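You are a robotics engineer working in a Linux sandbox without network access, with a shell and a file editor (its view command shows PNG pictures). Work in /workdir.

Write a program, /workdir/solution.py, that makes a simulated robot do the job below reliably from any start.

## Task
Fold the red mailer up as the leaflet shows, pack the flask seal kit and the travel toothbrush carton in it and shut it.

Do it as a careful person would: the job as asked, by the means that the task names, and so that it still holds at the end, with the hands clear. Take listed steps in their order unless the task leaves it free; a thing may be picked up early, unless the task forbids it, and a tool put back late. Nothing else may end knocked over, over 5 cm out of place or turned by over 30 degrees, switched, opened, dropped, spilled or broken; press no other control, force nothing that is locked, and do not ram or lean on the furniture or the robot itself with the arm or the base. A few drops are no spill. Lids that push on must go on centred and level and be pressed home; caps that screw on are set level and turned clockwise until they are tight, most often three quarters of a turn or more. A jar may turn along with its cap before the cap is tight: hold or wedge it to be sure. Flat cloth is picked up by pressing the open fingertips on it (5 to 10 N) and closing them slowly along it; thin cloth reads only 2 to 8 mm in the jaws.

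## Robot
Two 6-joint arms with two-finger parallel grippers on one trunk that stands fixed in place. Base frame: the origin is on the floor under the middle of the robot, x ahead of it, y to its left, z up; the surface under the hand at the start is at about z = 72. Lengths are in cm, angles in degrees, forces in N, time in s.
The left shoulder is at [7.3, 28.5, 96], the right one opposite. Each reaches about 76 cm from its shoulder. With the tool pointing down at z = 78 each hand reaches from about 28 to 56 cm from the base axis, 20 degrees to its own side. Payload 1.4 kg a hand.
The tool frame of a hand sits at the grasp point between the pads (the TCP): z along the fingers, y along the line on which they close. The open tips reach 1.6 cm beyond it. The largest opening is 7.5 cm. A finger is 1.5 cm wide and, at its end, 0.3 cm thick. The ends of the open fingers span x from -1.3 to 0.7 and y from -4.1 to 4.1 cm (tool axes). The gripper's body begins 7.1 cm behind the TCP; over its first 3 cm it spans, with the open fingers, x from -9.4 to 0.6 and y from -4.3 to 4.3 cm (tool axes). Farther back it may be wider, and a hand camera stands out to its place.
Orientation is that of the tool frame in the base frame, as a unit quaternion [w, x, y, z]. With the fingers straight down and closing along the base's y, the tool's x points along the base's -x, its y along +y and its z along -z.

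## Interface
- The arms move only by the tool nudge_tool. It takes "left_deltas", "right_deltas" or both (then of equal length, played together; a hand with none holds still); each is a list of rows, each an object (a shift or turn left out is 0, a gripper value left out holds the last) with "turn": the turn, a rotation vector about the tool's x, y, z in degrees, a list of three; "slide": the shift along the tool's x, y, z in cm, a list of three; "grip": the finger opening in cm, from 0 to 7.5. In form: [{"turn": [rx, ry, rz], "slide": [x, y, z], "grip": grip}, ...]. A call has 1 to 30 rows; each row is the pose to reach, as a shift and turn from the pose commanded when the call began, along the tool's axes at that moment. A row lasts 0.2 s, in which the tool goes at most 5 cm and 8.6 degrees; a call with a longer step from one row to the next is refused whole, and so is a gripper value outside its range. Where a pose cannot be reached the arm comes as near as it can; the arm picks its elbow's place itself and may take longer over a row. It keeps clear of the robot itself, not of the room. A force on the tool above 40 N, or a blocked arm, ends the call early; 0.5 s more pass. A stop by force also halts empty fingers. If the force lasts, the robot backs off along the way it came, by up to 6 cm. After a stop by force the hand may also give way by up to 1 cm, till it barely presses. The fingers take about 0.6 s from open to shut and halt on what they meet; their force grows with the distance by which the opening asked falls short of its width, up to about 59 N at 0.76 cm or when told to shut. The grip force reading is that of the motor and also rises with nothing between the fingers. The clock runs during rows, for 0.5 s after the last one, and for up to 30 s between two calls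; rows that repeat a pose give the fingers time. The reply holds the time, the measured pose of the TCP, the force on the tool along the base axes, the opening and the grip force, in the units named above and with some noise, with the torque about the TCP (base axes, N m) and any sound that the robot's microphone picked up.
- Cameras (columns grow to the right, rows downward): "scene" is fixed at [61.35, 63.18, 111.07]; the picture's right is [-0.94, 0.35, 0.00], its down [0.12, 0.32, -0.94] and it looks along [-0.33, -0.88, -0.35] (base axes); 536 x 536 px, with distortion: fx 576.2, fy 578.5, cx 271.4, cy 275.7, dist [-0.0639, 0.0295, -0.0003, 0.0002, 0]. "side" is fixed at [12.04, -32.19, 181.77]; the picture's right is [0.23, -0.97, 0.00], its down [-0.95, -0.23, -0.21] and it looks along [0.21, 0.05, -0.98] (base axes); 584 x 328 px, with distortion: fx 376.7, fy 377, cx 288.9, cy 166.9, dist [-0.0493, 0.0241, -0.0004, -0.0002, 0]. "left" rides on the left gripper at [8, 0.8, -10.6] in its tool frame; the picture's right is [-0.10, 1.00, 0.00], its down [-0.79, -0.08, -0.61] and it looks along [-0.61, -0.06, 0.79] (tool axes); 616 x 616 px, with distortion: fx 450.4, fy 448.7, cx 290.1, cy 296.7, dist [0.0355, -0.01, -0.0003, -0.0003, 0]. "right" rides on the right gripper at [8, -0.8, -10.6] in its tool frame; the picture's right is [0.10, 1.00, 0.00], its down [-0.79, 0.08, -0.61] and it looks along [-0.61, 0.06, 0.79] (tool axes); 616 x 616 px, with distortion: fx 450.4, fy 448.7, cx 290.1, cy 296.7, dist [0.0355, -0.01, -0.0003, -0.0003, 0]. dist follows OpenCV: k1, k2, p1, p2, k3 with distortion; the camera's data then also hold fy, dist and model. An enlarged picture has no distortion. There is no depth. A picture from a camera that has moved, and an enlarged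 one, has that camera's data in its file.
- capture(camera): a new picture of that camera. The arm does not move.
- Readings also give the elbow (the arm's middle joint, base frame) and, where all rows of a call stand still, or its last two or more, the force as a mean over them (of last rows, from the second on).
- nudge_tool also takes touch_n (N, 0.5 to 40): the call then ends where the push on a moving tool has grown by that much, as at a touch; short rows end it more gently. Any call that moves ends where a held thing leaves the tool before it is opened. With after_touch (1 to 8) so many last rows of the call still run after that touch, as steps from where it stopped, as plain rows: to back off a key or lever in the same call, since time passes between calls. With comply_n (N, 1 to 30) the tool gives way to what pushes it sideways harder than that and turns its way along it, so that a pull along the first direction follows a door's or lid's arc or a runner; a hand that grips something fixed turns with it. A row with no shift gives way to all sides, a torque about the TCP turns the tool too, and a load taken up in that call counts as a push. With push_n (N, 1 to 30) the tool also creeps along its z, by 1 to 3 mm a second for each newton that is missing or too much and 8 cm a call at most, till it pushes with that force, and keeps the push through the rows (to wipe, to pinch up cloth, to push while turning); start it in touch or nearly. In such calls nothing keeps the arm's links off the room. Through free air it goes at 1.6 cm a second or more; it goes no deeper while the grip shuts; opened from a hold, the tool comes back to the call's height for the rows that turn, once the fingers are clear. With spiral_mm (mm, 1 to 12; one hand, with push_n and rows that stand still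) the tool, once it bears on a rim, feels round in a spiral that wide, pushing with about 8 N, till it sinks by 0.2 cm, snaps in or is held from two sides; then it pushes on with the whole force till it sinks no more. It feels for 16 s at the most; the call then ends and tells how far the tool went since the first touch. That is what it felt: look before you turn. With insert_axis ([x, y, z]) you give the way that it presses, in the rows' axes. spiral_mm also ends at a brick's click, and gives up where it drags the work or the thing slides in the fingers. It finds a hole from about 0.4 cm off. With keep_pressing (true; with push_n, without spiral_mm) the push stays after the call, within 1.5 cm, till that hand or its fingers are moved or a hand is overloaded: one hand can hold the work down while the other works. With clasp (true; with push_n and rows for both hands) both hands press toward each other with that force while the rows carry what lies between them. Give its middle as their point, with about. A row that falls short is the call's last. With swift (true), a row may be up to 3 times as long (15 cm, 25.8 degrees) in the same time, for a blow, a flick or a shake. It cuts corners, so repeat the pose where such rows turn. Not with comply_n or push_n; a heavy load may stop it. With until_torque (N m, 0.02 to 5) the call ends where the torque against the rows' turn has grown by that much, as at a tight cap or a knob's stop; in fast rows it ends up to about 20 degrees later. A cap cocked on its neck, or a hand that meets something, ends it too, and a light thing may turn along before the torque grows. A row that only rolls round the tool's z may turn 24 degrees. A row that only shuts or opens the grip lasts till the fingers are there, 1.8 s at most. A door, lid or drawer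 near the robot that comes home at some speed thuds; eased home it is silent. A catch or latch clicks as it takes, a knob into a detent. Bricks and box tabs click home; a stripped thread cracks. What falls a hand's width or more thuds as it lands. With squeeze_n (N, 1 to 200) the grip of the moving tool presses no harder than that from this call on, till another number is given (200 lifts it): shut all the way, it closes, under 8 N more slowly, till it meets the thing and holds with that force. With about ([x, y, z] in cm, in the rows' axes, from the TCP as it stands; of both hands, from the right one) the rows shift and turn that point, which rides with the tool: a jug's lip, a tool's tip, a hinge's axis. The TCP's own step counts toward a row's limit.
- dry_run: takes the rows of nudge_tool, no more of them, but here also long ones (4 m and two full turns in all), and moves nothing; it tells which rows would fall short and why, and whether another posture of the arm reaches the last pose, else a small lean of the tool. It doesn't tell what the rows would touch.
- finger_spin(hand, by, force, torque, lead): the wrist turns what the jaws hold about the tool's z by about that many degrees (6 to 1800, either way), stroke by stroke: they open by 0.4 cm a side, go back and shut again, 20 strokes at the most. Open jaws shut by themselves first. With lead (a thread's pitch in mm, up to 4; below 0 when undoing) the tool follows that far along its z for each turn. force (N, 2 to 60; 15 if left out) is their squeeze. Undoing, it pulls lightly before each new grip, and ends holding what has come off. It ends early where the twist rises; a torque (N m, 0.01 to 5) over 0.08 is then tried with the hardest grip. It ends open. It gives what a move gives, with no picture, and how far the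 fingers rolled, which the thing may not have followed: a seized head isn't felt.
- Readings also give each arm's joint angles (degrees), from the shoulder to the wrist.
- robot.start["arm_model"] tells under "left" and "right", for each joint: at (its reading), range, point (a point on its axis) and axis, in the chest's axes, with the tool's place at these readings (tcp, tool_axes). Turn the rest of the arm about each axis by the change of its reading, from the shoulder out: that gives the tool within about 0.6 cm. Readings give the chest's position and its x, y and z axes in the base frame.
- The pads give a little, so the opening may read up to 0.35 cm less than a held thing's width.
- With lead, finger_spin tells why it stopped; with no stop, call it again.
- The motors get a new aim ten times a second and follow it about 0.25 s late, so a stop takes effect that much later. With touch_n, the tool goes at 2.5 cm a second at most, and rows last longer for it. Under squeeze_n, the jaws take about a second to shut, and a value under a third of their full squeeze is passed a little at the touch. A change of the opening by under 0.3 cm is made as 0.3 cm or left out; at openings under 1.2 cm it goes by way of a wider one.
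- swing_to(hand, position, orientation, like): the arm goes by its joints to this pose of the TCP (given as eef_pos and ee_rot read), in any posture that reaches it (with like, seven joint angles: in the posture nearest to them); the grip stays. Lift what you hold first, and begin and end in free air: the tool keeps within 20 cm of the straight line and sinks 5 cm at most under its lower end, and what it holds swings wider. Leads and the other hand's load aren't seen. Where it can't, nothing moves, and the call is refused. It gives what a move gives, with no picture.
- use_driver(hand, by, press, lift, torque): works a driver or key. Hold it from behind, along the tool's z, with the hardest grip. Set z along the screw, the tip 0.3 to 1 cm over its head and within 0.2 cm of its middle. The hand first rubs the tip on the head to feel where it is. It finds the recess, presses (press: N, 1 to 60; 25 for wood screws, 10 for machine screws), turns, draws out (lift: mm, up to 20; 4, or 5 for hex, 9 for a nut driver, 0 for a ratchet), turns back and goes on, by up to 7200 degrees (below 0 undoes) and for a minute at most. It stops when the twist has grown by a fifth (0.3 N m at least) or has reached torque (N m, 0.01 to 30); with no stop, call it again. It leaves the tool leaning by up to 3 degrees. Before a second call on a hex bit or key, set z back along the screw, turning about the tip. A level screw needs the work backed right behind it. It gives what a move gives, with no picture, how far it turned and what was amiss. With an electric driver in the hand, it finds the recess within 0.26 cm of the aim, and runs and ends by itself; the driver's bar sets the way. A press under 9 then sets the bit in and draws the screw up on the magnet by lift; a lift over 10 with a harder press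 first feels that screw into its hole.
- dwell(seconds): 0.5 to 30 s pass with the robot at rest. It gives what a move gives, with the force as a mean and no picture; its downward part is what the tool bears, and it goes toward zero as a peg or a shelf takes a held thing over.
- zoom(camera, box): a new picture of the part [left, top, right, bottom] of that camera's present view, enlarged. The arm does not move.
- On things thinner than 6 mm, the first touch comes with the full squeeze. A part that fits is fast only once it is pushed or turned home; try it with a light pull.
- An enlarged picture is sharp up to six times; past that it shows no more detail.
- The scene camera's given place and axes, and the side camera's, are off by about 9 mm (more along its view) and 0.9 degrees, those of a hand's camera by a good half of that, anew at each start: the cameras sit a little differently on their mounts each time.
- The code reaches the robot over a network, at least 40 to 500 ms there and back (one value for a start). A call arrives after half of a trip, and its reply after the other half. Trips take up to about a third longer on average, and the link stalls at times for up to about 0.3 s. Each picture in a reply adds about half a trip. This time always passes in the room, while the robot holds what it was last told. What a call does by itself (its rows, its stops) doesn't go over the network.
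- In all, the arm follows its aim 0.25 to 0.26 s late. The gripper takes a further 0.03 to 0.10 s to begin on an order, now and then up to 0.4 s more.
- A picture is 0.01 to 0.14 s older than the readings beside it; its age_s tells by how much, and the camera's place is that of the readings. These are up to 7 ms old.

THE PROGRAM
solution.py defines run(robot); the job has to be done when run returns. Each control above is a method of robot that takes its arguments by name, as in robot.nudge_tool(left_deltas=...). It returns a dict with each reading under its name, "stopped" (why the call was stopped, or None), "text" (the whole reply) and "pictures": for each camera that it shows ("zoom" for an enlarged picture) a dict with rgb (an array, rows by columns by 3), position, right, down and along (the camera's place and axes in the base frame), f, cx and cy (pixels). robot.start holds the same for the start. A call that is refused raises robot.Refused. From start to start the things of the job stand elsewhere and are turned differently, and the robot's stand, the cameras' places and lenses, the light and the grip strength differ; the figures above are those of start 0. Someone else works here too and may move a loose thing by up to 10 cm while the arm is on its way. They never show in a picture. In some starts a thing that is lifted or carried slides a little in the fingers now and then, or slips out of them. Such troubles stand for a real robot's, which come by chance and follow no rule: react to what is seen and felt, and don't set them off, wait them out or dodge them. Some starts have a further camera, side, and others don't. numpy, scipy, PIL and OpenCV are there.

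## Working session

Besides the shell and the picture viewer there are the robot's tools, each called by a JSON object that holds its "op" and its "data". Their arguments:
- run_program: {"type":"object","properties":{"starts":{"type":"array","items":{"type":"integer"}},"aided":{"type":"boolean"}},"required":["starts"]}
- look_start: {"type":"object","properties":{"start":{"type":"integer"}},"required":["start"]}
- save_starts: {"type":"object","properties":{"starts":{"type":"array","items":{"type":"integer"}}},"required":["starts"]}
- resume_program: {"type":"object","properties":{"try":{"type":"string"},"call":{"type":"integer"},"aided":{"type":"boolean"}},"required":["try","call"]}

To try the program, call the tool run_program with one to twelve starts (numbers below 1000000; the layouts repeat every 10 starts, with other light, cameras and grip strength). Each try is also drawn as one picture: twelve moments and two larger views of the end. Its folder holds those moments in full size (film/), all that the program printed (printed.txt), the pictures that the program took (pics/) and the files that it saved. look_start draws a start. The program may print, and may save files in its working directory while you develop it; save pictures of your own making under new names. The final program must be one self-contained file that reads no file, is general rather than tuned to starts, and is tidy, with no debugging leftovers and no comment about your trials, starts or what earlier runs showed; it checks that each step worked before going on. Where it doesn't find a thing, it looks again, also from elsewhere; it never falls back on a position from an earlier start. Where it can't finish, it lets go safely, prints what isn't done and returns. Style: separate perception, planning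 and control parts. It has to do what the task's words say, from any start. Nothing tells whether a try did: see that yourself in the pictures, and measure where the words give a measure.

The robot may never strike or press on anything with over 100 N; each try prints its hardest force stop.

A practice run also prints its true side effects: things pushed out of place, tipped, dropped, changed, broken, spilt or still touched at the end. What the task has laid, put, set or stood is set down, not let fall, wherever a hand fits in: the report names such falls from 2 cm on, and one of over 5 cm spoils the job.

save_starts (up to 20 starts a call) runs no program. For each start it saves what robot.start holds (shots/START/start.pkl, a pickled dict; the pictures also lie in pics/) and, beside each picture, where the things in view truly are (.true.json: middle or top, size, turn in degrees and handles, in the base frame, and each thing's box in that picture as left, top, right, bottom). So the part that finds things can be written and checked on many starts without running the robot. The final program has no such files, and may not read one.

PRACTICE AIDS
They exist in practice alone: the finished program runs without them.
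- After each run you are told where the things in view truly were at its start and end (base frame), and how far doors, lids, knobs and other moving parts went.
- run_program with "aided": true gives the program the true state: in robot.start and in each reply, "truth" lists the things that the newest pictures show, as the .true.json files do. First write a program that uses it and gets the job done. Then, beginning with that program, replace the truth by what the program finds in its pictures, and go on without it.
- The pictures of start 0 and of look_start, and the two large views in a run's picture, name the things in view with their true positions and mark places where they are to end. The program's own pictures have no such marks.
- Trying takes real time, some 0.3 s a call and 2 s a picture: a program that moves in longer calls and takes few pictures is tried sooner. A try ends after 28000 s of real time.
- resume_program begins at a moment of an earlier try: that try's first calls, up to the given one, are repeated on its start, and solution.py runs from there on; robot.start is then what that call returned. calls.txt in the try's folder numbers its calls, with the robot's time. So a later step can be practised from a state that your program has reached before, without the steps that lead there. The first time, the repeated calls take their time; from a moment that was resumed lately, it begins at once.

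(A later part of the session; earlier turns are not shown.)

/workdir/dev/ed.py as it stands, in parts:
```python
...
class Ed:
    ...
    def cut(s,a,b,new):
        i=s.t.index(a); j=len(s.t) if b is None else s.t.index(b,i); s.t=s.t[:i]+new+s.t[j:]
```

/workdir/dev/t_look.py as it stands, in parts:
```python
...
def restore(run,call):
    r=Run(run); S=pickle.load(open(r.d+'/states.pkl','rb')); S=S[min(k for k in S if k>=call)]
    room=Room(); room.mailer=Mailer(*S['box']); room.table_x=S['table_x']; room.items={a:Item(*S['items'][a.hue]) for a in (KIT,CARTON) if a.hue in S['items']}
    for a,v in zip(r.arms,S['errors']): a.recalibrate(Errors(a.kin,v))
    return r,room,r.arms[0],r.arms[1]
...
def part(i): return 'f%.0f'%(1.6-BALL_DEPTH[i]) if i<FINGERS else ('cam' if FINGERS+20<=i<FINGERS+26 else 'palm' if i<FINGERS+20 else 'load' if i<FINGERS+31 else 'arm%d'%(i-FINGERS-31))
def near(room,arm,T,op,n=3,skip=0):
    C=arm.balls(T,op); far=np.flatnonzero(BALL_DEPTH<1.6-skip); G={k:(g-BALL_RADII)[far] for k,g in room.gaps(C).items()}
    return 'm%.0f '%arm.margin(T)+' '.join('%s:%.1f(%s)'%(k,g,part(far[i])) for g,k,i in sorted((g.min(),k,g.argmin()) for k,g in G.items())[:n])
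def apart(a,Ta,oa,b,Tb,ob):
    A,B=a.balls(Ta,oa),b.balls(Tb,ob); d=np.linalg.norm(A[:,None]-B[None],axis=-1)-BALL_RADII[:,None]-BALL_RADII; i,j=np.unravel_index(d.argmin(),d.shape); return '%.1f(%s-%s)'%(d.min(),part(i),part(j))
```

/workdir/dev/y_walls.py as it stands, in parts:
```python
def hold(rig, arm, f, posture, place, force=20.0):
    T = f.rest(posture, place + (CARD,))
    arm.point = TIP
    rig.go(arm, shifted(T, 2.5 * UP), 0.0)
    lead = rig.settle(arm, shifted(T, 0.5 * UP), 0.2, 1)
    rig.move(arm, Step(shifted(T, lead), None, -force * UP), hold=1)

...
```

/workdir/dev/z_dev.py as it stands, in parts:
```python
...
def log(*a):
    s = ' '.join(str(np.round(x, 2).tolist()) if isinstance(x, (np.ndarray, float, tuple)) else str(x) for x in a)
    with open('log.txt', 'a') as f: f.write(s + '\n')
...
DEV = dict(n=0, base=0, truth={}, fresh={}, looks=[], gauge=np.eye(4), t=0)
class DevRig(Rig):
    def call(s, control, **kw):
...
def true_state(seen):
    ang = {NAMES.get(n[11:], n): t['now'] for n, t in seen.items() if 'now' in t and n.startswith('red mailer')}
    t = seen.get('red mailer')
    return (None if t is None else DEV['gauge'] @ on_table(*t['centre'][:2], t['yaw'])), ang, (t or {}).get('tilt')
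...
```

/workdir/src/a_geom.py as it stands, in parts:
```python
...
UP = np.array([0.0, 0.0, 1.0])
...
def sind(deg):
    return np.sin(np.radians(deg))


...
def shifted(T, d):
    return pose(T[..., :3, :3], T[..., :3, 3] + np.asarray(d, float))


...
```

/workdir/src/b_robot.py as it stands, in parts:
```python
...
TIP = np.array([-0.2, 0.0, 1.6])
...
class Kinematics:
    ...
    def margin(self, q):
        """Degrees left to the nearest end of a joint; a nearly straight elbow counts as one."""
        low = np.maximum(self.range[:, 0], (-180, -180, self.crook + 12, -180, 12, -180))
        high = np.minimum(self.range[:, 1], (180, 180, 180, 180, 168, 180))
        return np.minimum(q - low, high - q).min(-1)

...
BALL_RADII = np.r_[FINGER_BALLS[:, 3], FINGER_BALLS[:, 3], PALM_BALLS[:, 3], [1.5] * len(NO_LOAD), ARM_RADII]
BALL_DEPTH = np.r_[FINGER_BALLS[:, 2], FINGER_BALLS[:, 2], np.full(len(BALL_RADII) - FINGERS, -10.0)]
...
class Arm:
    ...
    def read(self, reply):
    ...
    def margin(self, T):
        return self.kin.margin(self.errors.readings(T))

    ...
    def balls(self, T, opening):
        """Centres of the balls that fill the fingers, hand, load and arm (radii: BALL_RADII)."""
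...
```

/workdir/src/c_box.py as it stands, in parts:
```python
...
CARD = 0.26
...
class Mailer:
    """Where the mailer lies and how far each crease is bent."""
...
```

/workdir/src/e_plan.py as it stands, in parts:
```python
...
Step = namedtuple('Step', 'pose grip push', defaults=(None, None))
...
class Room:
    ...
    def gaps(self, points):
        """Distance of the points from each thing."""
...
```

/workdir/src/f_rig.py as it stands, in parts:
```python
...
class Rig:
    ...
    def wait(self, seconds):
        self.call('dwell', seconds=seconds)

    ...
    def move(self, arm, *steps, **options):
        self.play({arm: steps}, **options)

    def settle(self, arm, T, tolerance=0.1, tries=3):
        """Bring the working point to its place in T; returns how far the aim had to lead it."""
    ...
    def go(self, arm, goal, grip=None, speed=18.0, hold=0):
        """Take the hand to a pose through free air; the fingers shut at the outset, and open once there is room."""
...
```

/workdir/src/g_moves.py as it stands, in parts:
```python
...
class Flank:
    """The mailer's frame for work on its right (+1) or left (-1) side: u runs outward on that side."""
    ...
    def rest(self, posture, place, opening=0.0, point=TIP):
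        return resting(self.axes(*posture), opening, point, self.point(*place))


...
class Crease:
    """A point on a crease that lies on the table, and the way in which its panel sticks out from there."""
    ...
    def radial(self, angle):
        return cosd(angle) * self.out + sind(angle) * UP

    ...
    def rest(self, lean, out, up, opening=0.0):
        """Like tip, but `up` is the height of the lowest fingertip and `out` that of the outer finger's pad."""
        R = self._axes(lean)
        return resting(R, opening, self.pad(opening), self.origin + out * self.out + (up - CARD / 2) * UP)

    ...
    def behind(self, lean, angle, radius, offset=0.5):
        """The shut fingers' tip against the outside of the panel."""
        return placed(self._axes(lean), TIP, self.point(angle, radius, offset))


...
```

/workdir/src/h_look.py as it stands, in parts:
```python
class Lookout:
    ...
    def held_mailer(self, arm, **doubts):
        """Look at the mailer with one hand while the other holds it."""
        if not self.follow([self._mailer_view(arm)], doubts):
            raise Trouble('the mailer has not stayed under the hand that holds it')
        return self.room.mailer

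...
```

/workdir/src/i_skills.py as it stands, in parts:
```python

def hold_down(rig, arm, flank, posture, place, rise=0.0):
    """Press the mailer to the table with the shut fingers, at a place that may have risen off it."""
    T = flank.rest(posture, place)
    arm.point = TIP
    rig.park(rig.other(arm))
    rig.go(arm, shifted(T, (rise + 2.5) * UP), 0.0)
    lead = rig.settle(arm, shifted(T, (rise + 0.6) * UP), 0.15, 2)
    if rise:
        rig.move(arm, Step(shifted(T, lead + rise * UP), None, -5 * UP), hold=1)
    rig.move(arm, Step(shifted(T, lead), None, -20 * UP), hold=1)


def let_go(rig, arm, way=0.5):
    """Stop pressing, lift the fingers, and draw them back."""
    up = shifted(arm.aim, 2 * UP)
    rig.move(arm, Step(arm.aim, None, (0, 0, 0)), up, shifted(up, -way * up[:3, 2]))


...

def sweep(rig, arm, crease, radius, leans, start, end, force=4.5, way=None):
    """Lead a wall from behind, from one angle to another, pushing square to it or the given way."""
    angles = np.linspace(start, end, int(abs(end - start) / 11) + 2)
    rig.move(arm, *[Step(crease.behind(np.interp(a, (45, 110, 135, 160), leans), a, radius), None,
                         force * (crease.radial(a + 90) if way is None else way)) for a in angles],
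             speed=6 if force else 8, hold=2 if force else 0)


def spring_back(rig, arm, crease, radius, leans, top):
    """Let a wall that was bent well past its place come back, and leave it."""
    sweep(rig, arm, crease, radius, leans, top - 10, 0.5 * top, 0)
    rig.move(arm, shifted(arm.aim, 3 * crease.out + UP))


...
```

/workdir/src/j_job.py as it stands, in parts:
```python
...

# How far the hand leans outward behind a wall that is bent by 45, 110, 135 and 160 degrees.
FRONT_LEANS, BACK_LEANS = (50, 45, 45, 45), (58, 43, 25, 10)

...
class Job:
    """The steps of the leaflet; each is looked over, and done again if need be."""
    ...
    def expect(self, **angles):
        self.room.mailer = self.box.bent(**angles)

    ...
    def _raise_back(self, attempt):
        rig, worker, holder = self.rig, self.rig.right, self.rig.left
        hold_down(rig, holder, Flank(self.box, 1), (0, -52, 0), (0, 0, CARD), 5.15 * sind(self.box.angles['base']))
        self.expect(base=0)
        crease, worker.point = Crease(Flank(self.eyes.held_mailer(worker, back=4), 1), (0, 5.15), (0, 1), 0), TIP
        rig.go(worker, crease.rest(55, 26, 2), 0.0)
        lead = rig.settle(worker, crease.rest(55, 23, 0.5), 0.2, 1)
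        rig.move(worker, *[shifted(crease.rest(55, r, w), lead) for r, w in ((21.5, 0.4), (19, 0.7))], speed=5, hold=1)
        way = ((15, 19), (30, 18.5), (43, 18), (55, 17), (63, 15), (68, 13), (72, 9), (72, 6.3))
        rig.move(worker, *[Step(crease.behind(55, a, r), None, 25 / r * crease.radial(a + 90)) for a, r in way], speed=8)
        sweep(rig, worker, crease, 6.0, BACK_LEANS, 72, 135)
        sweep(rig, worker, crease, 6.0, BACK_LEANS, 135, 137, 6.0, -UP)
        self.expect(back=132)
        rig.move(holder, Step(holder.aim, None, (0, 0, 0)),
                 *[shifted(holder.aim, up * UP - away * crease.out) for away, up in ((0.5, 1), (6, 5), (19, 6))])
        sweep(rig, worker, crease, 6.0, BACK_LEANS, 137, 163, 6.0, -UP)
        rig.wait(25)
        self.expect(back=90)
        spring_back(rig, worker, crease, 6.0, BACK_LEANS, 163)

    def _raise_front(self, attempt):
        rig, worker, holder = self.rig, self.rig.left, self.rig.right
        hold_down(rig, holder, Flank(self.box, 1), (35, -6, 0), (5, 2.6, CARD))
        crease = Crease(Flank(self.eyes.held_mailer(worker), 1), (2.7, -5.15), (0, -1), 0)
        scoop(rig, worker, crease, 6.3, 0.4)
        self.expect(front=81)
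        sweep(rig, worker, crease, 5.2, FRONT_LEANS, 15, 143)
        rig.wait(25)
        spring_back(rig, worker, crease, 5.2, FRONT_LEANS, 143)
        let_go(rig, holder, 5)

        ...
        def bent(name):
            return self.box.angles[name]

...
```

```bash
cd /workdir; cat dev/t_look.py dev/ed.py; cat src/a_geom.py | sed -n 1,117p | grep -n "^def \|^class \|^[A-Z_]* =" ; sed -n '/^def hand/,/^$/p' src/a_geom.py; dev/lg 66 | head -60
```

```text
# replay of looks: L = looks(run); pics, expected, truebox = L.load(i)
exec(open('/workdir/dev/t_see.py').read())
NAMES = {'front wall':'front','back wall':'back','lid':'lid','tuck flap':'flap'}
for _s,_l in (('left','L'),('right','R')):
    for _a,_b in (('front ear','front_ear'),('back ear','back_ear'),('outer wall','outer'),('wall top','top'),('inner wall','inner'),('lid wing','wing')): NAMES[_s+' '+_a]=_b+_l
def short(n): return n.replace('front_ear','fe').replace('back_ear','be').replace('outer','o').replace('inner','i').replace('top','t').replace('wing','w')
def rundir(n): return glob.glob('/workdir/runs/%03d_start%s*'%(int(str(n).partition('.')[0]),str(n).partition('.')[2]))[0] if '.' not in str(n) else '/workdir/runs/%03d_start%s'%(int(n.split('.')[0]),n.split('.')[1])
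class Run:
    def __init__(s,n):
        s.n=n; s.d=rundir(n); s.start=pickle.load(open(s.d+'/start.pkl','rb'))
        s.looks=pickle.load(open(s.d+'/looks.pkl','rb')) if os.path.exists(s.d+'/looks.pkl') else []
        caps=[int(l.split()[0]) for l in open(s.d+'/calls.txt') if l.split()[-1] in('capture','zoom')]
        fs=[f for f in sorted(glob.glob(s.d+'/pics/*.png'),key=lambda f:int(os.path.basename(f).split('_')[0])) if not os.path.basename(f).startswith('000')]
        s.files=dict(zip(caps[::-1],fs[::-1])); s.arms=[Arm('left',s.start),Arm('right',s.start)]
    def data(s,n):
        f=s.files[n]; c=json.load(open(f[:-4]+'.json')); c['rgb']=cv2.imread(f)[:,:,::-1].copy(); return c
    def picture(s,r):
        for a,(name,v,P,o) in zip(s.arms,r['arms']): a.errors=Errors(a.kin,v); a.pose=P; a.opening=o
        d=s.data(r['n']); p=Picture(d,s.arms,r['camera']); p.rgb=d['rgb']; p.truth=r['truth']; p.n=r['n']; return p
    def index(s,n): return next(i for i,l in enumerate(s.looks) if l['pictures'][-1]['n']>=n)
    def load(s,i):
        l=s.looks[i]; pics=[s.picture(r) for r in l['pictures']]; seen={}
        for p in pics: seen.update(p.truth)
        ang={NAMES.get(n[11:],n):t['now'] for n,t in seen.items() if 'now' in t and n.startswith('red mailer')}
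        e=Mailer(*l['expected']); t=seen.get('red mailer'); tb=None
        if t:
            P=l['gauge']@on_table(*t['centre'][:2],t['yaw']); tb=Mailer(P[0,3],P[1,3],bearing(P[0,0],P[1,0]),{**e.angles,**ang}); tb.known=ang
        return pics,e,l['doubts'],Mailer(*l['got']),tb
def bright(rgb): return np.clip(255*(rgb/255.)**0.75,0,255).astype(np.uint8)
def misfit_image(p,box):
    model,scale=silhouette(box,p),p.scale(box.pose[:3,3])
    _,labels=cv2.connectedComponents(opened(p.red,1).astype(np.uint8)); att=np.isin(labels,labels[model&(labels>0)])
    bad=opened(att&~model|model&p.light,0.3*scale)
    im=bright(p.rgb); im[p.hidden]=im[p.hidden]//2+np.uint8([0,0,90]); im[bad]=(255,255,0); return wire(p,box,im)
def restore(run,call):
    r=Run(run); S=pickle.load(open(r.d+'/states.pkl','rb')); S=S[min(k for k in S if k>=call)]
    room=Room(); room.mailer=Mailer(*S['box']); room.table_x=S['table_x']; room.items={a:Item(*S['items'][a.hue]) for a in (KIT,CARTON) if a.hue in S['items']}
    for a,v in zip(r.arms,S['errors']): a.recalibrate(Errors(a.kin,v))
    return r,room,r.arms[0],r.arms[1]
def put(arm,T,opening=None):
    arm.pose=arm.aim=T; arm.q=arm.wanted=arm.errors.readings(T)
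    if opening is not None: arm.opening=opening
def part(i): return 'f%.0f'%(1.6-BALL_DEPTH[i]) if i<FINGERS else ('cam' if FINGERS+20<=i<FINGERS+26 else 'palm' if i<FINGERS+20 else 'load' if i<FINGERS+31 else 'arm%d'%(i-FINGERS-31))
def near(room,arm,T,op,n=3,skip=0):
    C=arm.balls(T,op); far=np.flatnonzero(BALL_DEPTH<1.6-skip); G={k:(g-BALL_RADII)[far] for k,g in room.gaps(C).items()}
    return 'm%.0f '%arm.margin(T)+' '.join('%s:%.1f(%s)'%(k,g,part(far[i])) for g,k,i in sorted((g.min(),k,g.argmin()) for k,g in G.items())[:n])
def apart(a,Ta,oa,b,Tb,ob):
    A,B=a.balls(Ta,oa),b.balls(Tb,ob); d=np.linalg.norm(A[:,None]-B[None],axis=-1)-BALL_RADII[:,None]-BALL_RADII; i,j=np.unravel_index(d.argmin(),d.shape); return '%.1f(%s-%s)'%(d.min(),part(i),part(j))
import sys
class Ed:
    def __init__(s,name): s.p=[f for f in __import__('glob').glob('/workdir/src/*.py')+['/workdir/dev/z_dev.py'] if f.split('/')[-1].startswith(name)][0]; s.t=open(s.p).read()
    def __enter__(s): return s
    def __exit__(s,e,*a):
        if e is None: open(s.p,'w').write(s.t)
    def r(s,a,b,n=1):
        assert s.t.count(a)==n,(s.p,s.t.count(a),a); s.t=s.t.replace(a,b)
    def cut(s,a,b,new):
        i=s.t.index(a); j=len(s.t) if b is None else s.t.index(b,i); s.t=s.t[:i]+new+s.t[j:]
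12:TABLE_Z = 72.0
13:UP = np.array([0.0, 0.0, 1.0])
16:class Trouble(Exception):
24:def sind(deg):
28:def cosd(deg):
32:def bearing(x, y):
36:def wrap(deg):
40:def unit(v):
45:def rot(axis, deg):
52:def rotvec(R):
56:def from_rotvec(v):
60:def pose(R=np.eye(3), p=(0, 0, 0)):
67:def inv(T):
72:def apply(T, P):
79:def turn_about(point, axis, deg):
85:def shifted(T, d):
89:def on_table(x, y, yaw):
93:def blend(A, B, s, point=(0, 0, 0)):
99:def gap(A, B):
105:def nearest_rotation(M):
110:def hand(lean_x, lean_y, camera):
115:def placed(R, point, target):
def hand(lean_x, lean_y, camera):
    """Tool axes: fingers down with the camera toward a bearing, then the wrist leant toward +x and +y."""
    return from_rotvec((-lean_y, lean_x, 0)) @ rot(UP, camera) @ np.diag([1.0, -1.0, -1.0])

--- 066_start4
== _raise_back [] 0 call 142 t 0
      147 l at [0.0, 0.0, 1.7] aim [0.0, -0.0, 1.9] F [1, 0, 1] o 0.0
      148 l at [0.1, -0.4, 0.5] aim [0.0, -0.0, 1.3] F [2, -1, 4] o 0.0
          true (-0.1 0.1 -0)  back=10 front=23
      150 l at [0.3, -0.4, 0.3] aim [0.0, -0.0, 0.4] F [1, 0, 20] o 0.0
          true (-0.1 0.1 -0)  
#153 _raise_back box 43.3 8.5 179 err(-0.1 0.1 0)  back=10/10
      155 r at [0.1, 27.9, 0.6] aim [-0.0, 28.2, 0.7] F [-1, 0, 0] o 0.0
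      156 r at [-0.0, 28.2, 0.8] aim [-0.1, 28.3, 0.8] F [4, -1, 0] o 0.0
      157 r at [0.1, 24.2, 1.0] aim [-0.1, 24.3, 1.0] F [-3, 1, -2] o 0.0
          true (0.1 -0.1 -0)  front=22
      159 r at [0.1, 7.2, 6.5] aim [0.0, 7.6, 6.0] F [2, 5, 2] o 0.0
          true (0.1 -0.1 -0)  back=72 lid=2
      161 r at [0.2, 0.6, 4.7] aim [0.0, 1.3, 4.7] F [4, 5, 3] o 0.0
          true (0.1 -0.1 -0)  back=134
      163 r at [0.3, 1.7, 3.6] aim [-0.0, 1.1, 4.6] F [4, 4, 4] o 0.0
          true (0.1 -0.1 -0)  
      165 l at [-0.0, -19.4, 6.3] aim [0.1, -19.3, 6.4] F [8, 5, 2] o 0.0
          true (0.1 -0.1 -0)  
      167 r at [0.1, 0.9, 2.6] aim [0.0, -0.4, 2.4] F [7, 10, 9] o 0.0
          true (-0.0 -1.2 -0)  back=138 beL=-4 beR=-4 lid=0
      170 r at [0.1, 6.7, 5.9] aim [0.0, 6.5, 6.0] F [-3, -1, -1] o 0.0
          true (-0.3 -4.7 -0)  back=81 beL=-1 beR=-1
      172 r at [0.1, 9.7, 6.9] aim [0.0, 9.5, 7.0] F [4, 0, 1] o 0.0
          true (-0.3 -4.7 -0)  
#178  box 43.5 13.2 178 err(0.1 -0.0 -0)  back=81/81 beR=-3/-1 beL=-1/-1
== _raise_front [] 0 call 178 t 434.4
DONE call 178 t 434.4
```

```bash
cd /workdir; cat > /tmp/h1.py <<'E'
exec(open('/workdir/dev/t_look.py').read())
r,room,L,R=restore('63.4',142)
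for (x,y) in ((43,9),(43,5),(43,1)):
  box=Mailer(x,y,178); f=Flank(box,1)
  for v0 in (0,-3,-4):
    for lean in (52,56,60):
      for cam in (0,180):
        T=f.rest((0,-lean,cam),(0,v0,CARD)); C=L.balls(T,0.0)
        top=None
        for th in range(125,175):
            g=box.bent(back=th).gaps(C); m=min(((g[k]-BALL_RADII).min(),k,part((g[k]-BALL_RADII).argmin())) for k in ('back','lid','flap','wingL','wingR'))
            if m[0]<0: top=(th,)+m[1:]; break
        far=BALL_DEPTH<-3
        fr=next((a for a in range(0,40) if (box.bent(front=a).gaps(C)['front']-BALL_RADII).min()<0),40)
        print((x,y),v0,lean,cam,'margin %.0f'%L.margin(T),top,'table %.1f'%((C[far,2]-BALL_RADII[far]).min()-72),'front',fr)
E
python3 /tmp/h1.py | awk '$7>2'
```

```text
(43, 9) 0 52 0 margin 27 (136, 'lid', 'palm') table 1.8 front 28
(43, 9) 0 56 0 margin 23 (139, 'lid', 'palm') table 1.5 front 21
(43, 9) 0 60 0 margin 19 (142, 'lid', 'palm') table 1.2 front 14
(43, 9) -3 52 0 margin 27 (143, 'flap', 'palm') table 1.8 front 26
(43, 9) -3 56 0 margin 23 (146, 'flap', 'palm') table 1.5 front 20
(43, 9) -3 60 0 margin 19 (148, 'flap', 'palm') table 1.2 front 15
(43, 9) -4 52 0 margin 27 (145, 'flap', 'palm') table 1.8 front 22
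(43, 9) -4 56 0 margin 23 (147, 'flap', 'palm') table 1.5 front 17
(43, 9) -4 60 0 margin 19 (150, 'flap', 'palm') table 1.2 front 13
(43, 5) 0 52 0 margin 28 (136, 'lid', 'palm') table 1.8 front 28
(43, 5) 0 56 0 margin 24 (139, 'lid', 'palm') table 1.5 front 21
(43, 5) 0 60 0 margin 20 (142, 'lid', 'palm') table 1.2 front 14
(43, 5) -3 52 0 margin 27 (143, 'flap', 'palm') table 1.8 front 26
(43, 5) -3 56 0 margin 23 (146, 'flap', 'palm') table 1.5 front 20
(43, 5) -3 60 0 margin 19 (148, 'flap', 'palm') table 1.2 front 15
(43, 5) -4 52 0 margin 27 (145, 'flap', 'palm') table 1.8 front 22
(43, 5) -4 56 0 margin 23 (147, 'flap', 'palm') table 1.5 front 17
(43, 5) -4 60 0 margin 19 (150, 'flap', 'palm') table 1.2 front 13
(43, 1) 0 52 0 margin 30 (136, 'lid', 'palm') table 1.8 front 28
(43, 1) 0 56 0 margin 26 (139, 'lid', 'palm') table 1.5 front 21
(43, 1) 0 60 0 margin 22 (142, 'lid', 'palm') table 1.2 front 14
(43, 1) -3 52 0 margin 28 (143, 'flap', 'palm') table 1.8 front 26
(43, 1) -3 56 0 margin 24 (146, 'flap', 'palm') table 1.5 front 20
(43, 1) -3 60 0 margin 20 (148, 'flap', 'palm') table 1.2 front 15
(43, 1) -4 52 0 margin 28 (145, 'flap', 'palm') table 1.8 front 22
(43, 1) -4 56 0 margin 24 (147, 'flap', 'palm') table 1.5 front 17
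(43, 1) -4 60 0 margin 20 (150, 'flap', 'palm') table 1.2 front 13
```

```bash
cd /workdir; grep -H "back=\|front=" runs/06[0-4]_start*/log.txt | grep '#' | cut -c6-150 | head -50; ls runs | tail -20
```

```text
060_start4/log.txt:#7 held box 40.9 0.0 -92 back=89 back_earR=90 flap=41 front=89 front_earR=90 innerR=85 outerR=90 topL=93 topR=94 wingL=87 wing
060_start4/log.txt:#13 85 box 40.9 0.0 -92 back=91 back_earR=90 flap=75 front=89 front_earR=90 innerR=85 lid=10 outerR=90 topL=93 topR=94 wingL=8
060_start4/log.txt:#15 118 box 40.9 0.0 -92 back=91 back_earR=90 flap=117 front=89 front_earR=90 innerR=85 lid=7 outerR=90 topL=93 topR=94 wingL=
060_start4/log.txt:#21 lid 15 box 40.8 0.0 -92 back=91 back_earR=90 flap=123 front_earR=90 innerL=86 innerR=85 lid=10 outerR=90 topL=93 topR=94 w
060_start4/log.txt:#29 lid 35 box 40.8 0.0 -92 back=91 back_earR=90 flap=122 front=90 front_earR=90 innerR=85 lid=21 outerR=90 topL=93 topR=94 wi
060_start4/log.txt:#37 lid 52 box 40.8 0.0 -92 back_earR=90 flap=126 front=90 front_earR=90 innerL=86 innerR=85 lid=36 outerR=90 topL=93 topR=94 
060_start4/log.txt:#45 lid 63 box 40.8 0.0 -92 back_earR=90 flap=128 front=90 front_earR=90 innerL=86 innerR=85 lid=44 outerR=90 topL=93 topR=94 
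060_start4/log.txt:#50 opened box 38.7 0.0 -86 back_earR=90 flap=73 front=90 front_earL=89 front_earR=90 innerL=86 innerR=85 lid=37 outerR=90 top
060_start4/log.txt:#58 lid 80 box 38.0 -0.1 -87 back=91 back_earR=90 flap=88 front=90 front_earR=89 innerL=86 innerR=85 lid=31 outerR=90 topL=93 
060_start4/log.txt:#63 lid 88 box 38.0 -0.1 -87 back=91 back_earR=90 flap=93 front=90 front_earR=89 innerL=86 innerR=85 lid=29 outerR=90 topL=93 
060_start4/log.txt:#65 F10 box 38.0 -0.1 -87 back=91 back_earR=90 flap=94 front=90 front_earR=89 innerL=86 innerR=85 lid=28 outerL=90 outerR=90 t
060_start4/log.txt:#67 F18 box 38.1 0.0 -88 back=90 back_earR=90 flap=94 front=90 front_earR=89 innerL=86 innerR=85 lid=39 outerL=90 outerR=90 to
060_start4/log.txt:#69 F26 box 38.2 0.0 -88 back=87 back_earR=89 flap=94 front=90 front_earR=89 innerL=86 innerR=85 lid=51 outerR=90 topL=93 topR
060_start4/log.txt:#72 off box 36.4 0.4 -90 back=90 back_earR=90 flap=69 front=90 front_earR=89 innerL=86 innerR=85 lid=20 outerR=90 topL=93 topR
060_start4/log.txt:#76 end box 36.4 0.5 -90 back=90 back_earR=89 flap=68 front=90 front_earR=89 innerL=86 innerR=86 lid=19 outerR=90 topL=93 topR
061_start4/log.txt:#7 held box 40.9 0.0 -92 back=89 back_earR=90 flap=41 front=89 front_earR=90 innerR=85 outerR=90 topL=93 topR=94 wingL=87 wing
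061_start4/log.txt:#13 85 box 40.9 0.0 -92 back=91 back_earR=90 flap=71 front=89 front_earR=90 innerR=85 lid=10 outerR=90 topL=93 topR=94 wingL=8
061_start4/log.txt:#15 112 box 40.9 0.0 -92 back=91 back_earR=90 flap=106 front=89 front_earR=90 innerR=85 lid=8 outerR=90 topL=93 topR=94 wingL=
061_start4/log.txt:#20 lid 8 box 40.9 0.0 -92 back=91 back_earR=90 flap=123 front=89 front_earR=90 innerR=85 lid=8 outerR=90 topL=93 topR=94 wing
061_start4/log.txt:#28 lid 25 box 40.7 0.1 -91 back=91 back_earR=90 flap=126 front=90 front_earR=90 innerL=86 innerR=85 lid=17 outerR=90 topL=93 
061_start4/log.txt:#35 lid 44 box 40.6 0.1 -91 back_earR=90 flap=126 front=90 front_earL=89 front_earR=90 innerL=86 innerR=85 lid=37 outerR=90 to
061_start4/log.txt:#43 lid 58 box 40.6 0.1 -91 back_earR=90 flap=125 front=90 front_earL=89 front_earR=90 innerL=86 innerR=85 lid=53 outerR=90 to
061_start4/log.txt:#47 lid 63 box 40.6 0.1 -91 back_earR=90 flap=124 front=90 front_earL=89 front_earR=90 innerL=86 innerR=85 lid=59 outerR=90 to
061_start4/log.txt:#54 lid 66 box 40.6 0.1 -91 back_earR=90 flap=114 front=90 front_earL=89 front_earR=90 innerL=86 innerR=85 lid=39 outerR=90 to
061_start4/log.txt:#61 lid 75 box 40.6 0.1 -91 back_earR=90 flap=103 front=90 front_earL=89 front_earR=90 innerL=86 innerR=85 lid=72 outerR=90 to
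061_start4/log.txt:#67 lid 89 box 40.6 0.1 -91 back_earR=90 flap=94 front=89 front_earL=89 front_earR=90 innerL=86 innerR=85 lid=86 outerR=90 top
061_start4/log.txt:#69 F10 box 40.6 0.1 -91 back_earR=90 flap=88 front=89 front_earL=89 front_earR=90 innerL=86 innerR=85 lid=92 outerR=90 topL=9
061_start4/log.txt:#71 F18 box 40.6 0.1 -91 back_earR=90 flap=88 front=89 front_earL=89 front_earR=90 innerL=86 innerR=85 lid=92 outerR=90 topL=9
061_start4/log.txt:#73 F26 box 40.6 0.1 -91 back_earR=90 flap=88 front=89 front_earL=89 front_earR=90 innerL=86 innerR=85 lid=92 outerR=90 topL=9
061_start4/log.txt:#76 off box 40.6 0.1 -91 back=91 back_earR=90 flap=88 front=89 front_earL=89 front_earR=90 innerR=85 lid=92 outerR=90 topL=93 
061_start4/log.txt:#80 end box 40.7 0.3 -91 back_earR=90 flap=88 front=89 front_earL=89 front_earR=89 innerL=86 innerR=85 lid=91 outerR=90 topL=9
061_start4/log.txt:#83 later box 40.7 0.3 -91 back_earR=90 flap=88 front=89 front_earL=89 front_earR=89 innerL=86 innerR=85 lid=91 outerR=90 topL
062_start4/log.txt:#140 _run_code box 43.4 8.7 178 err(-0.03 -0.10 0.5) tilt9 mis0.0 front=24/24 back=9/9
062_start4/log.txt:#159 _run_code box 43.4 8.8 178 err(-0.04 -0.09 0.5) mis0.0 back=80/80 beR=-4/-1 beL=-2/-1
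062_start4/log.txt:#181 _run_code box 43.3 8.7 178 err(0.14 0.07 0.7) mis0.0 front=72/81 feR=-2/-1 feL=-1/-1
062_start4/log.txt:#233 _run_code box 40.9 -0.1 -90 err(0.06 -0.02 0.8) mis11.6 back=60/61 beR=79/81
063_start0/log.txt:#139  box 43.8 8.5 -177 err(-0.0 -0.0 -0) tilt6  front=23/23 back=6/6
063_start0/log.txt:#145 _raise_back box 44.0 8.4 -177 err(-0.2 0.1 -0)  back=7/6
063_start0/log.txt:#158  box 43.8 8.5 -177 err(-0.0 -0.1 -0)  back=80/80 beR=-2/-1 beL=-2/-1
063_start0/log.txt:#162  box 43.8 8.6 -177 err(-0.1 -0.1 -0)  front=22/22 feR=0/0 feL=0/0
063_start0/log.txt:#166  box 43.8 8.6 -177 err(-0.0 -0.1 -0)  front=21/22 feR=0/0 feL=0/0
063_start0/log.txt:#170  box 43.8 8.6 -177 err(-0.0 -0.1 -0)  front=22/22 feR=0/0 feL=0/0
063_start4/log.txt:#142  box 43.2 8.8 178 err(0.1 -0.2 0) tilt9  front=23/24 back=9/10
063_start4/log.txt:#148 _raise_back box 43.0 5.0 176 err(-0.0 -0.0 1)  back=9/10
063_start4/log.txt:#161  box 42.9 4.9 176 err(0.0 -0.0 1)  back=80/80 beR=-2/-1 beL=-2/-1
063_start4/log.txt:#182  box 43.0 4.9 176 err(0.1 0.0 1)  front=81/82 feR=-1/-1 feL=-2/-1
063_start4/log.txt:#219  box 41.0 -0.0 -90 err(0.1 -0.1 0)  back=60/61 beR=81/81
063_start4/log.txt:#238  box 41.1 -0.1 -90 err(0.1 -0.1 0)  front=66/66 feR=82/82
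063_start4/log.txt:#258  box 41.3 -0.0 -90 err(0.1 -0.0 0)  back=60/61 beL=84/84
063_start4/log.txt:#277  box 41.6 -0.2 -92 err(0.1 -0.1 1)  front=68/68 feL=94/94
049_start4
050_start4
051_start4
052_start4
053_start4
054_start4
055_start4
056_start4
057_start4
058_start4
059_start4
060_start4
061_start4
062_start4
063_start0
063_start4
063_start9
064_start4
065_start4
066_start4
```

```bash
cd /workdir; cat > /tmp/h2.py <<'E'
exec(open('/workdir/dev/t_look.py').read())
r,room,L,R=restore('63.4',142)
room.mailer=box=Mailer(43,9,178,dict(back=89)); f=Flank(box,1)
c=Crease(f,(2.7,-5.15),(0,-1),0)
for post,place in (((35,-6,0),(5,2.6)),((35,-12,0),(5,2.6)),((35,-12,0),(6,3.2)),((45,-12,0),(7,3.2)),((45,-15,0),(7,3.5)),((35,-6,0),(7,2.6)),((25,-12,-20),(7,3.2))):
    T=f.rest(post,(*place,CARD)); room.mailer=box
    print(post,place,near(room,R,T,0.0,3,1))
    for th,lean in ((143,45),(157,45),(157,35)):
        room.mailer=box.bent(front=th); W=c.behind(lean,th,5.2)
        print('    ',th,lean,near(room,R,T,0.0,2,1),'| W',near(room,L,W,0.0,2,1),apart(L,W,0.0,R,T,0.0))
room.mailer=box; c=Crease(f,(0,5.15),(0,1),0); H=f.rest((0,-57,0),(0,-3,CARD))
for th,lean in ((135,30),(150,25),(150,30),(150,35),(150,40)):
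    room.mailer=box.bent(back=th); W=c.behind(lean,th,6.0); print(th,lean,near(room,R,W,0.0,3,1),apart(R,W,0.0,L,H,0.0))
E
python3 /tmp/h2.py
```

```text
(35, -6, 0) (5, 2.6) m45 wingR:-0.8(palm) lid:-0.7(palm) back:0.6(f7)
     143 45 m45 wingR:-0.8(palm) lid:-0.7(palm) | W m34 front:1.3(f1) base:3.8(f1) 2.3(palm-palm)
     157 45 m45 wingR:-0.8(palm) lid:-0.7(palm) | W m34 front:1.2(f1) base:2.8(f1) 1.8(palm-palm)
     157 35 m45 wingR:-0.8(palm) lid:-0.7(palm) | W m44 front:1.3(f1) base:3.0(f1) 0.3(palm-palm)
(35, -12, 0) (5, 2.6) m41 wingR:0.3(palm) lid:0.4(palm) base:0.8(f1)
     143 45 m41 front:0.0(f5) wingR:0.3(palm) | W m34 front:1.3(f1) base:3.8(f1) 1.2(palm-palm)
     157 45 m41 wingR:0.3(palm) front:0.3(f4) | W m34 front:1.2(f1) base:2.8(f1) 0.7(palm-palm)
     157 35 m41 wingR:0.3(palm) front:0.3(f4) | W m44 front:1.3(f1) base:3.0(f1) -0.6(palm-palm)
(35, -12, 0) (6, 3.2) m41 wingR:-0.3(palm) lid:-0.0(palm) back:0.8(f7)
     143 45 m41 wingR:-0.3(palm) lid:-0.0(palm) | W m34 front:1.3(f1) base:3.8(f1) 2.3(palm-palm)
     157 45 m41 wingR:-0.3(palm) lid:-0.0(palm) | W m34 front:1.2(f1) base:2.8(f1) 1.8(palm-palm)
     157 35 m41 wingR:-0.3(palm) lid:-0.0(palm) | W m44 front:1.3(f1) base:3.0(f1) 0.6(palm-palm)
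(45, -12, 0) (7, 3.2) m32 wingR:-0.2(palm) lid:0.2(palm) back_earR:0.7(f7)
     143 45 m32 wingR:-0.2(palm) lid:0.2(palm) | W m34 front:1.3(f1) base:3.8(f1) 2.0(cam-arm10)
     157 45 m32 wingR:-0.2(palm) lid:0.2(palm) | W m34 front:1.2(f1) base:2.8(f1) 2.6(cam-arm10)
     157 35 m32 wingR:-0.2(palm) lid:0.2(palm) | W m44 front:1.3(f1) base:3.0(f1) 0.7(cam-arm10)
(45, -15, 0) (7, 3.5) m31 wingR:0.0(palm) lid:0.6(palm) base:0.7(f1)
     143 45 m31 wingR:0.0(palm) front:0.3(f5) | W m34 front:1.3(f1) base:3.8(f1) 1.1(cam-arm10)
     157 45 m31 wingR:0.0(palm) lid:0.6(palm) | W m34 front:1.2(f1) base:2.8(f1) 1.7(cam-arm10)
     157 35 m31 wingR:0.0(palm) lid:0.6(palm) | W m44 front:1.3(f1) base:3.0(f1) -0.1(cam-arm10)
(35, -6, 0) (7, 2.6) m44 wingR:-0.8(palm) lid:-0.6(palm) back_earR:0.7(f7)
     143 45 m44 wingR:-0.8(palm) lid:-0.6(palm) | W m34 front:1.3(f1) base:3.8(f1) 3.4(f5-f7)
     157 45 m44 wingR:-0.8(palm) lid:-0.6(palm) | W m34 front:1.2(f1) base:2.8(f1) 3.0(palm-palm)
     157 35 m44 wingR:-0.8(palm) lid:-0.6(palm) | W m44 front:1.3(f1) base:3.0(f1) 1.9(palm-palm)
(25, -12, -20) (7, 3.2) m37 lid:-1.5(palm) wingR:-1.0(palm) back:0.1(f5)
     143 45 m37 lid:-1.5(palm) wingR:-1.0(palm) | W m34 front:1.3(f1) base:3.8(f1) 3.2(palm-arm10)
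     157 45 m37 lid:-1.5(palm) wingR:-1.0(palm) | W m34 front:1.2(f1) base:2.8(f1) 3.7(palm-palm)
     157 35 m37 lid:-1.5(palm) wingR:-1.0(palm) | W m44 front:1.3(f1) base:3.0(f1) 2.0(palm-palm)
135 30 m49 lid:1.3(f1) back:1.3(f1) base:5.2(f1) 5.7(f0-f0)
150 25 m40 lid:1.4(f1) back:1.4(f1) base:4.1(f1) 4.1(f0-f0)
150 30 m47 back:1.4(f1) lid:1.4(f1) base:4.0(f1) 4.1(f0-f0)
150 35 m51 back:1.4(f1) lid:1.4(f1) base:3.9(f1) 4.1(f0-f0)
150 40 m47 back:1.3(f1) lid:1.5(f1) base:3.8(f1) 4.2(f0-f0)
```

```bash
cd /workdir; cat > /tmp/e.py <<'E'
exec(open('dev/ed.py').read())
with Ed('i') as e:
    e.r("def hold_down(rig, arm, flank, posture, place, rise=0.0):","def hold_down(rig, arm, flank, posture, place, rise=0.0, force=20.0):")
    e.r("None, -20 * UP), hold=1)","None, -force * UP), hold=1)")
    e.cut("def sweep(", "def spring_back", '''def sweep(rig, arm, crease, radius, leans, start, end, force=4.5):
    """Lead a wall from behind, from one angle to another."""
    angles = np.linspace(start, end, int(abs(end - start) / 11) + 2)
    rig.move(arm, *[Step(crease.behind(np.interp(a, (45, 110, 150), leans), a, radius), None,
                         force * crease.radial(a + 90)) for a in angles],
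             speed=6 if force else 8, hold=2 if force else 0)


''')
with Ed('j') as e:
    e.r("by 45, 110, 135 and 160 degrees","by 45, 110 and 150 degrees")
    e.r("(50, 45, 45, 45), (58, 43, 25, 10)","(50, 45, 45), (58, 43, 28)")
    e.r("(0, -52, 0), (0, 0, CARD), 5.15 * sind(self.box.angles['base']))","(0, -57, 0), (0, -3, CARD), 8 * sind(self.box.angles['base']), 25)")
    e.cut("        sweep(rig, worker, crease, 6.0, BACK_LEANS, 72, 135)","    def _raise_front",'''        self.expect(back=88)
        sweep(rig, worker, crease, 6.0, BACK_LEANS, 72, 154, 5.0)
        rig.wait(25)
        spring_back(rig, worker, crease, 6.0, BACK_LEANS, 154)
        let_go(rig, holder, 5)

''')
    e.r("(35, -6, 0), (5, 2.6, CARD))","(35, -9, 0), (7, 2.4, CARD))")
    e.r("self.expect(front=81)","self.expect(front=88)")
    e.r("FRONT_LEANS, 15, 143)","FRONT_LEANS, 15, 154)")
    e.r("FRONT_LEANS, 143)","FRONT_LEANS, 154)")
E
python3 /tmp/e.py; dev/mk "RESUME=('063_start4',142,2); LAST=4; VERBOSE=('_raise_back','_raise_front'); SPY='side'"
```

```text
(no output)
```

{"op": "resume_program", "data": {"try": "063_start4", "call": 142, "aided": true}}

```text
start 4: the program ran to its end; ended at 891 s after 187 calls; force stops 0; side effects: none; picture: runs/067_start4/film.png
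truly, at the start (base frame, cm): red mailer middle [45.6, 6.1, 72.1], turned -102.0 degrees; flask seal kit middle [56.2, 40.2, 72.9], turned -168.0 degrees; red mailer inside top [46.0, 6.0, 72.3], turned -102.0 degrees; travel toothbrush carton middle [52.6, -21.5, 72.9], turned -156.0 degrees; red mailer right inner wall middle [41.3, -13.3, 72.1], turned to -0.0 degrees (shut 90.0, open 0.0); red mailer right wall top middle [42.0, -10.0, 72.1], turned to -0.0 degrees (shut 90.0, open 0.0); red mailer left inner wall middle [49.9, 25.5, 72.1], turned to -0.0 degrees (shut 90.0, open 0.0)
truly, at the end (base frame, cm): red mailer middle [40.9, 0.1, 72.1], turned -93.0 degrees; flask seal kit middle [41.3, 42.1, 72.9], turned -179.0 degrees; red mailer inside top [41.3, 0.0, 72.3], turned -93.0 degrees; travel toothbrush carton middle [41.8, -41.4, 72.9], turned 180.0 degrees; red mailer left lid wing middle [51.7, 10.5, 82.2], turned to 0.0 degrees (shut 90.0, open 0.0); red mailer left front ear middle [37.4, 9.3, 75.7], turned to 102.6 degrees (shut 90.0, open 0.0); red mailer left back ear middle [45.9, 9.6, 75.8], turned to 81.1 degrees (shut 90.0, open 0.0); red mailer left inner wall middle [42.0, 19.9, 72.2], turned to -0.0 degrees (shut 90.0, open 0.0); red mailer left wall top middle [41.8, 16.5, 72.2], turned to -0.0 degrees (shut 90.0, open 0.0); red mailer left outer wall middle [41.6, 13.0, 72.2], turned to 0.0 degrees (shut 90.0, open 0.0); red mailer right front ear middle [36.3, -9.7, 75.7], turned to 78.1 degrees (shut 90.0, open 0.0); red mailer right lid wing middle [50.5, -11.5, 82.2], turned to 0.1 degrees (shut 90.0, open 0.0); red mailer right back ear middle [44.8, -10.0, 75.8], turned to 80.7 degrees (shut 90.0, open 0.0); red mailer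 tuck flap middle [54.5, -0.7, 89.2], turned to 1.1 degrees (shut 90.0, open 0.0); red mailer lid middle [51.1, -0.5, 82.2], turned to 0.1 degrees (shut 90.0, open 0.0); red mailer front wall middle [34.7, 0.4, 75.1], turned to 71.9 degrees (shut 90.0, open 0.0)
truly, parts that move: red mailer right inner wall turns from 90 (shut) to 0 (open) degrees: -0 at the start, -0 to -0 on the way, -0 at the end; red mailer right wall top turns from 90 (shut) to 0 (open) degrees: -0 at the start, -0 to -0 on the way, -0 at the end; red mailer left inner wall turns from 90 (shut) to 0 (open) degrees: -0 at the start, -0 to -0 on the way, -0 at the end; red mailer lid turns from 90 (shut) to 0 (open) degrees: -0.1 at the start, -0.2 to 2.4 on the way, 0.1 at the end; red mailer tuck flap turns from 90 (shut) to 0 (open) degrees: 0 at the start, 0 to 1.2 on the way, 1.1 at the end; red mailer right front ear turns from 90 (shut) to 0 (open) degrees: 0 at the start, -13.2 to 140.4 on the way, 78.1 at the end; red mailer front wall turns from 90 (shut) to 0 (open) degrees: 23.6 at the start, 16 to 141.3 on the way, 71.9 at the end; red mailer right lid wing turns from 90 (shut) to 0 (open) degrees: 0.1 at the start, 0.1 to 0.1 on the way, 0.1 at the end
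```

```bash
cd /workdir; dev/lg 67
```

```text
--- 067_start4
== _raise_back [] 0 call 142 t 0
      147 l at [0.0, -2.9, 2.3] aim [-0.0, -3.0, 2.4] F [2, 0, 0] o 0.0
      148 l at [-0.1, -3.1, 2.4] aim [-0.0, -3.1, 2.5] F [1, 1, 1] o 0.0
      149 l at [0.2, -3.5, 0.5] aim [-0.0, -3.1, 1.9] F [2, 0, 4] o 0.0
          true (-0.1 0.1 -0)  back=10 front=22
      151 l at [0.4, -3.5, 0.2] aim [-0.0, -3.1, 0.6] F [5, -4, 28] o 0.0
          true (-0.1 0.1 -0)  front=17
#154 _raise_back box 43.2 8.6 179 err(-0.0 0.1 0)  back=10/10
      156 r at [0.3, 28.1, 0.6] aim [0.0, 28.2, 0.7] F [-1, 1, 1] o 0.0
      157 r at [-0.2, 28.2, 0.8] aim [-0.2, 28.2, 0.7] F [1, -1, 1] o 0.0
      158 r at [-0.1, 24.3, 1.0] aim [-0.2, 24.2, 0.9] F [0, 0, 0] o 0.0
          true (0.0 -0.1 -0)  
      160 r at [0.0, 7.2, 6.6] aim [0.0, 7.6, 6.0] F [7, 5, 3] o 0.0
          true (0.0 -0.1 -0)  back=72 lid=2
      162 r at [0.3, 0.2, 4.1] aim [0.0, -0.0, 3.2] F [5, 8, 8] o 0.0
          true (0.0 -0.1 -0)  back=140 beL=-10 beR=-10
      165 r at [0.1, 7.1, 5.7] aim [0.0, 7.0, 5.9] F [-6, -2, -3] o 0.0
          true (0.0 -0.1 -0)  back=83 beL=-1 beR=-1
      167 r at [-0.1, 10.0, 6.8] aim [0.0, 10.0, 6.9] F [-6, -3, -4] o 0.0
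          true (0.0 -0.1 -0)  
      169 l at [0.0, -7.3, 5.3] aim [0.1, -7.4, 5.3] F [5, 3, 1] o 0.0
          true (0.0 -0.1 -0)  
#174  box 43.2 8.8 179 err(0.0 -0.1 0)  back=82/83 beR=-3/-1 beL=-1/-1
== _raise_front [] 0 call 174 t 431.0
      178 r at [7.1, 2.6, 1.1] aim [7.0, 2.4, 1.2] F [-1, 1, 1] o 0.0
      179 r at [6.9, 2.3, 1.2] aim [6.9, 2.2, 1.3] F [-1, 2, 1] o 0.0
      180 r at [7.5, 2.2, 0.3] aim [6.9, 2.2, 0.7] F [1, 2, 23] o 0.0
          true (-0.0 0.1 -0)  
#184 _raise_front box 43.3 8.7 179 err(-0.1 0.0 0)  
      186 l at [2.8, -12.3, 0.7] aim [2.7, -12.5, 0.7] F [0, -1, 1] o 0.0
      187 l at [2.6, -12.5, 0.7] aim [2.6, -12.6, 0.6] F [2, 1, 1] o 0.0
      188 l at [2.6, -10.1, 0.6] aim [2.6, -10.1, 0.5] F [-7, -2, -5] o 0.0
          true (0.1 -0.0 -0)  
      190 l at [2.8, -1.6, 3.3] aim [2.7, -0.7, 2.9] F [4, -7, 10] o 0.0
          true (-0.1 0.4 -2)  front=139 feL=-9 feR=-9
      193 l at [2.7, -6.8, 5.0] aim [2.7, -6.8, 5.1] F [3, 2, 0] o 0.0
          true (-0.1 0.4 -2)  front=84 feL=-1 feR=-1
      195 l at [2.6, -9.8, 5.9] aim [2.7, -9.8, 6.1] F [1, 1, -1] o 0.0
          true (-0.1 0.4 -2)  
>> 197 _raise_front right hand out of reach, approached as far as the arm can: row 12 (row 12: the arm would meet the robot's body; short by 1.8 cm and 0.0 degrees)
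TROUBLE the move ended early: out of reach let_go:1508 move:1022 play:2069 play:1015
>> 199  right hand out of reach, approached as far as the arm can: row 1 (row 1: the arm would meet the robot's body; short by 1.4 cm and 1.0 degrees)
#205  box 43.5 8.1 176 err(-0.1 0.2 0)  front=84/84 feR=-0/-1 feL=-3/-1
== _turn [] 0 call 205 t 524.4
   !! arms gap 0.73 _turn
#221  box 40.5 -0.1 -90 err(0.1 -0.1 0)  
== _fold_ear [1, 'back'] 0 call 221 t 565.0
#228 _fold_ear box 40.6 -0.4 -90 err(0.3 -0.0 0)  
#241  box 40.6 -0.2 -90 err(0.1 0.0 -0)  back=62/63 beR=81/81
== _fold_ear [1, 'front'] 0 call 241 t 627.1
#249 _fold_ear box 40.5 -0.2 -90 err(0.1 -0.1 0)  
#262  box 40.7 -0.3 -90 err(0.1 0.0 -0)  front=68/68 feR=83/83
== _fold_ear [-1, 'back'] 0 call 262 t 689.5
#270 _fold_ear box 40.7 -0.2 -90 err(-0.1 0.0 -0) BAD 
TROUBLE the mailer has not stayed under the hand that holds it logged:2121 _fold_ear:1813 held_mailer:1484
#276  box 40.7 -0.3 -90 err(0.0 -0.1 -0)  back=62/63 beL=-1/-1
== _fold_ear [-1, 'back'] 1 call 276 t 728.5
#283 _fold_ear box 40.7 -0.2 -90 err(-0.1 -0.1 -0) BAD 
TROUBLE the mailer has not stayed under the hand that holds it logged:2121 _fold_ear:1813 held_mailer:1484
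#289  box 40.7 -0.3 -90 err(0.0 -0.1 -0)  back=62/63 beL=-1/-1
== _fold_ear [-1, 'back'] 2 call 289 t 763.7
#297 _fold_ear box 40.7 -0.1 -90 err(-0.1 -0.1 -0)  
#310  box 40.8 -0.2 -90 err(0.1 0.0 0)  back=62/63 beL=82/81
== _fold_ear [-1, 'front'] 0 call 310 t 828.8
#317 _fold_ear box 40.7 -0.2 -90 err(0.0 -0.1 -0)  
#329  box 41.4 -0.5 -93 err(0.1 -0.0 0)  front=72/72 feL=103/103
DONE call 329 t 891.0
```

```bash
cd /workdir; cat > /tmp/x.py <<'E'
def _raise_back(self, attempt):
    rig, worker, holder = self.rig, self.rig.right, self.rig.left
    hold_down(rig, holder, Flank(self.box, 1), (0, -55, 0), (0, -2, CARD), 7 * sind(self.box.angles['base']), 22)
    self.expect(base=0)
    crease, worker.point = Crease(Flank(self.eyes.held_mailer(worker, back=4), 1), (0, 5.15), (0, 1), 0), TIP
    rig.go(worker, crease.rest(55, 26, 2), 0.0)
    lead = rig.settle(worker, crease.rest(55, 23, 0.5), 0.2, 1)
    rig.move(worker, *[shifted(crease.rest(55, r, w), lead) for r, w in ((21.5, 0.4), (19, 0.7))], speed=5, hold=1)
    way = ((15, 19), (30, 18.5), (43, 18), (55, 17), (63, 15), (68, 13), (72, 9), (72, 6.3))
    rig.move(worker, *[Step(crease.behind(55, a, r), None, 25 / r * crease.radial(a + 90)) for a, r in way], speed=8)
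    def see(tag):
        rig.call('capture', camera='side'); ang = true_state(DEV['last'])[1]; log(tag, {k: ang.get(k) for k in ('back', 'lid', 'back_earL')}, worker.force)
    for top, force, wait in ((143, 4.5, 0), (143, 4.5, 1), (143, 4.5, 5), (146, 11, 1), (150, 18, 1)):
        sweep(rig, worker, crease, 5.6, BACK_LEANS, 72, 135)
        sweep(rig, worker, crease, 5.6, BACK_LEANS, 135, top, force); see('top')
        for _ in range(wait): rig.wait(25)
        see('waited %d' % wait)
        sweep(rig, worker, crease, 5.6, BACK_LEANS, top - 10, 66, 0); see('rest')
        rig.wait(30); see('rest later')
    raise StopIteration
_raise_back.__name__ = '_raise_back'
Job._raise_back = _raise_back
E
dev/mk "RESUME=('063_start4',142,2); LAST=4
$(cat /tmp/x.py)"
```

```text
(no output)
```

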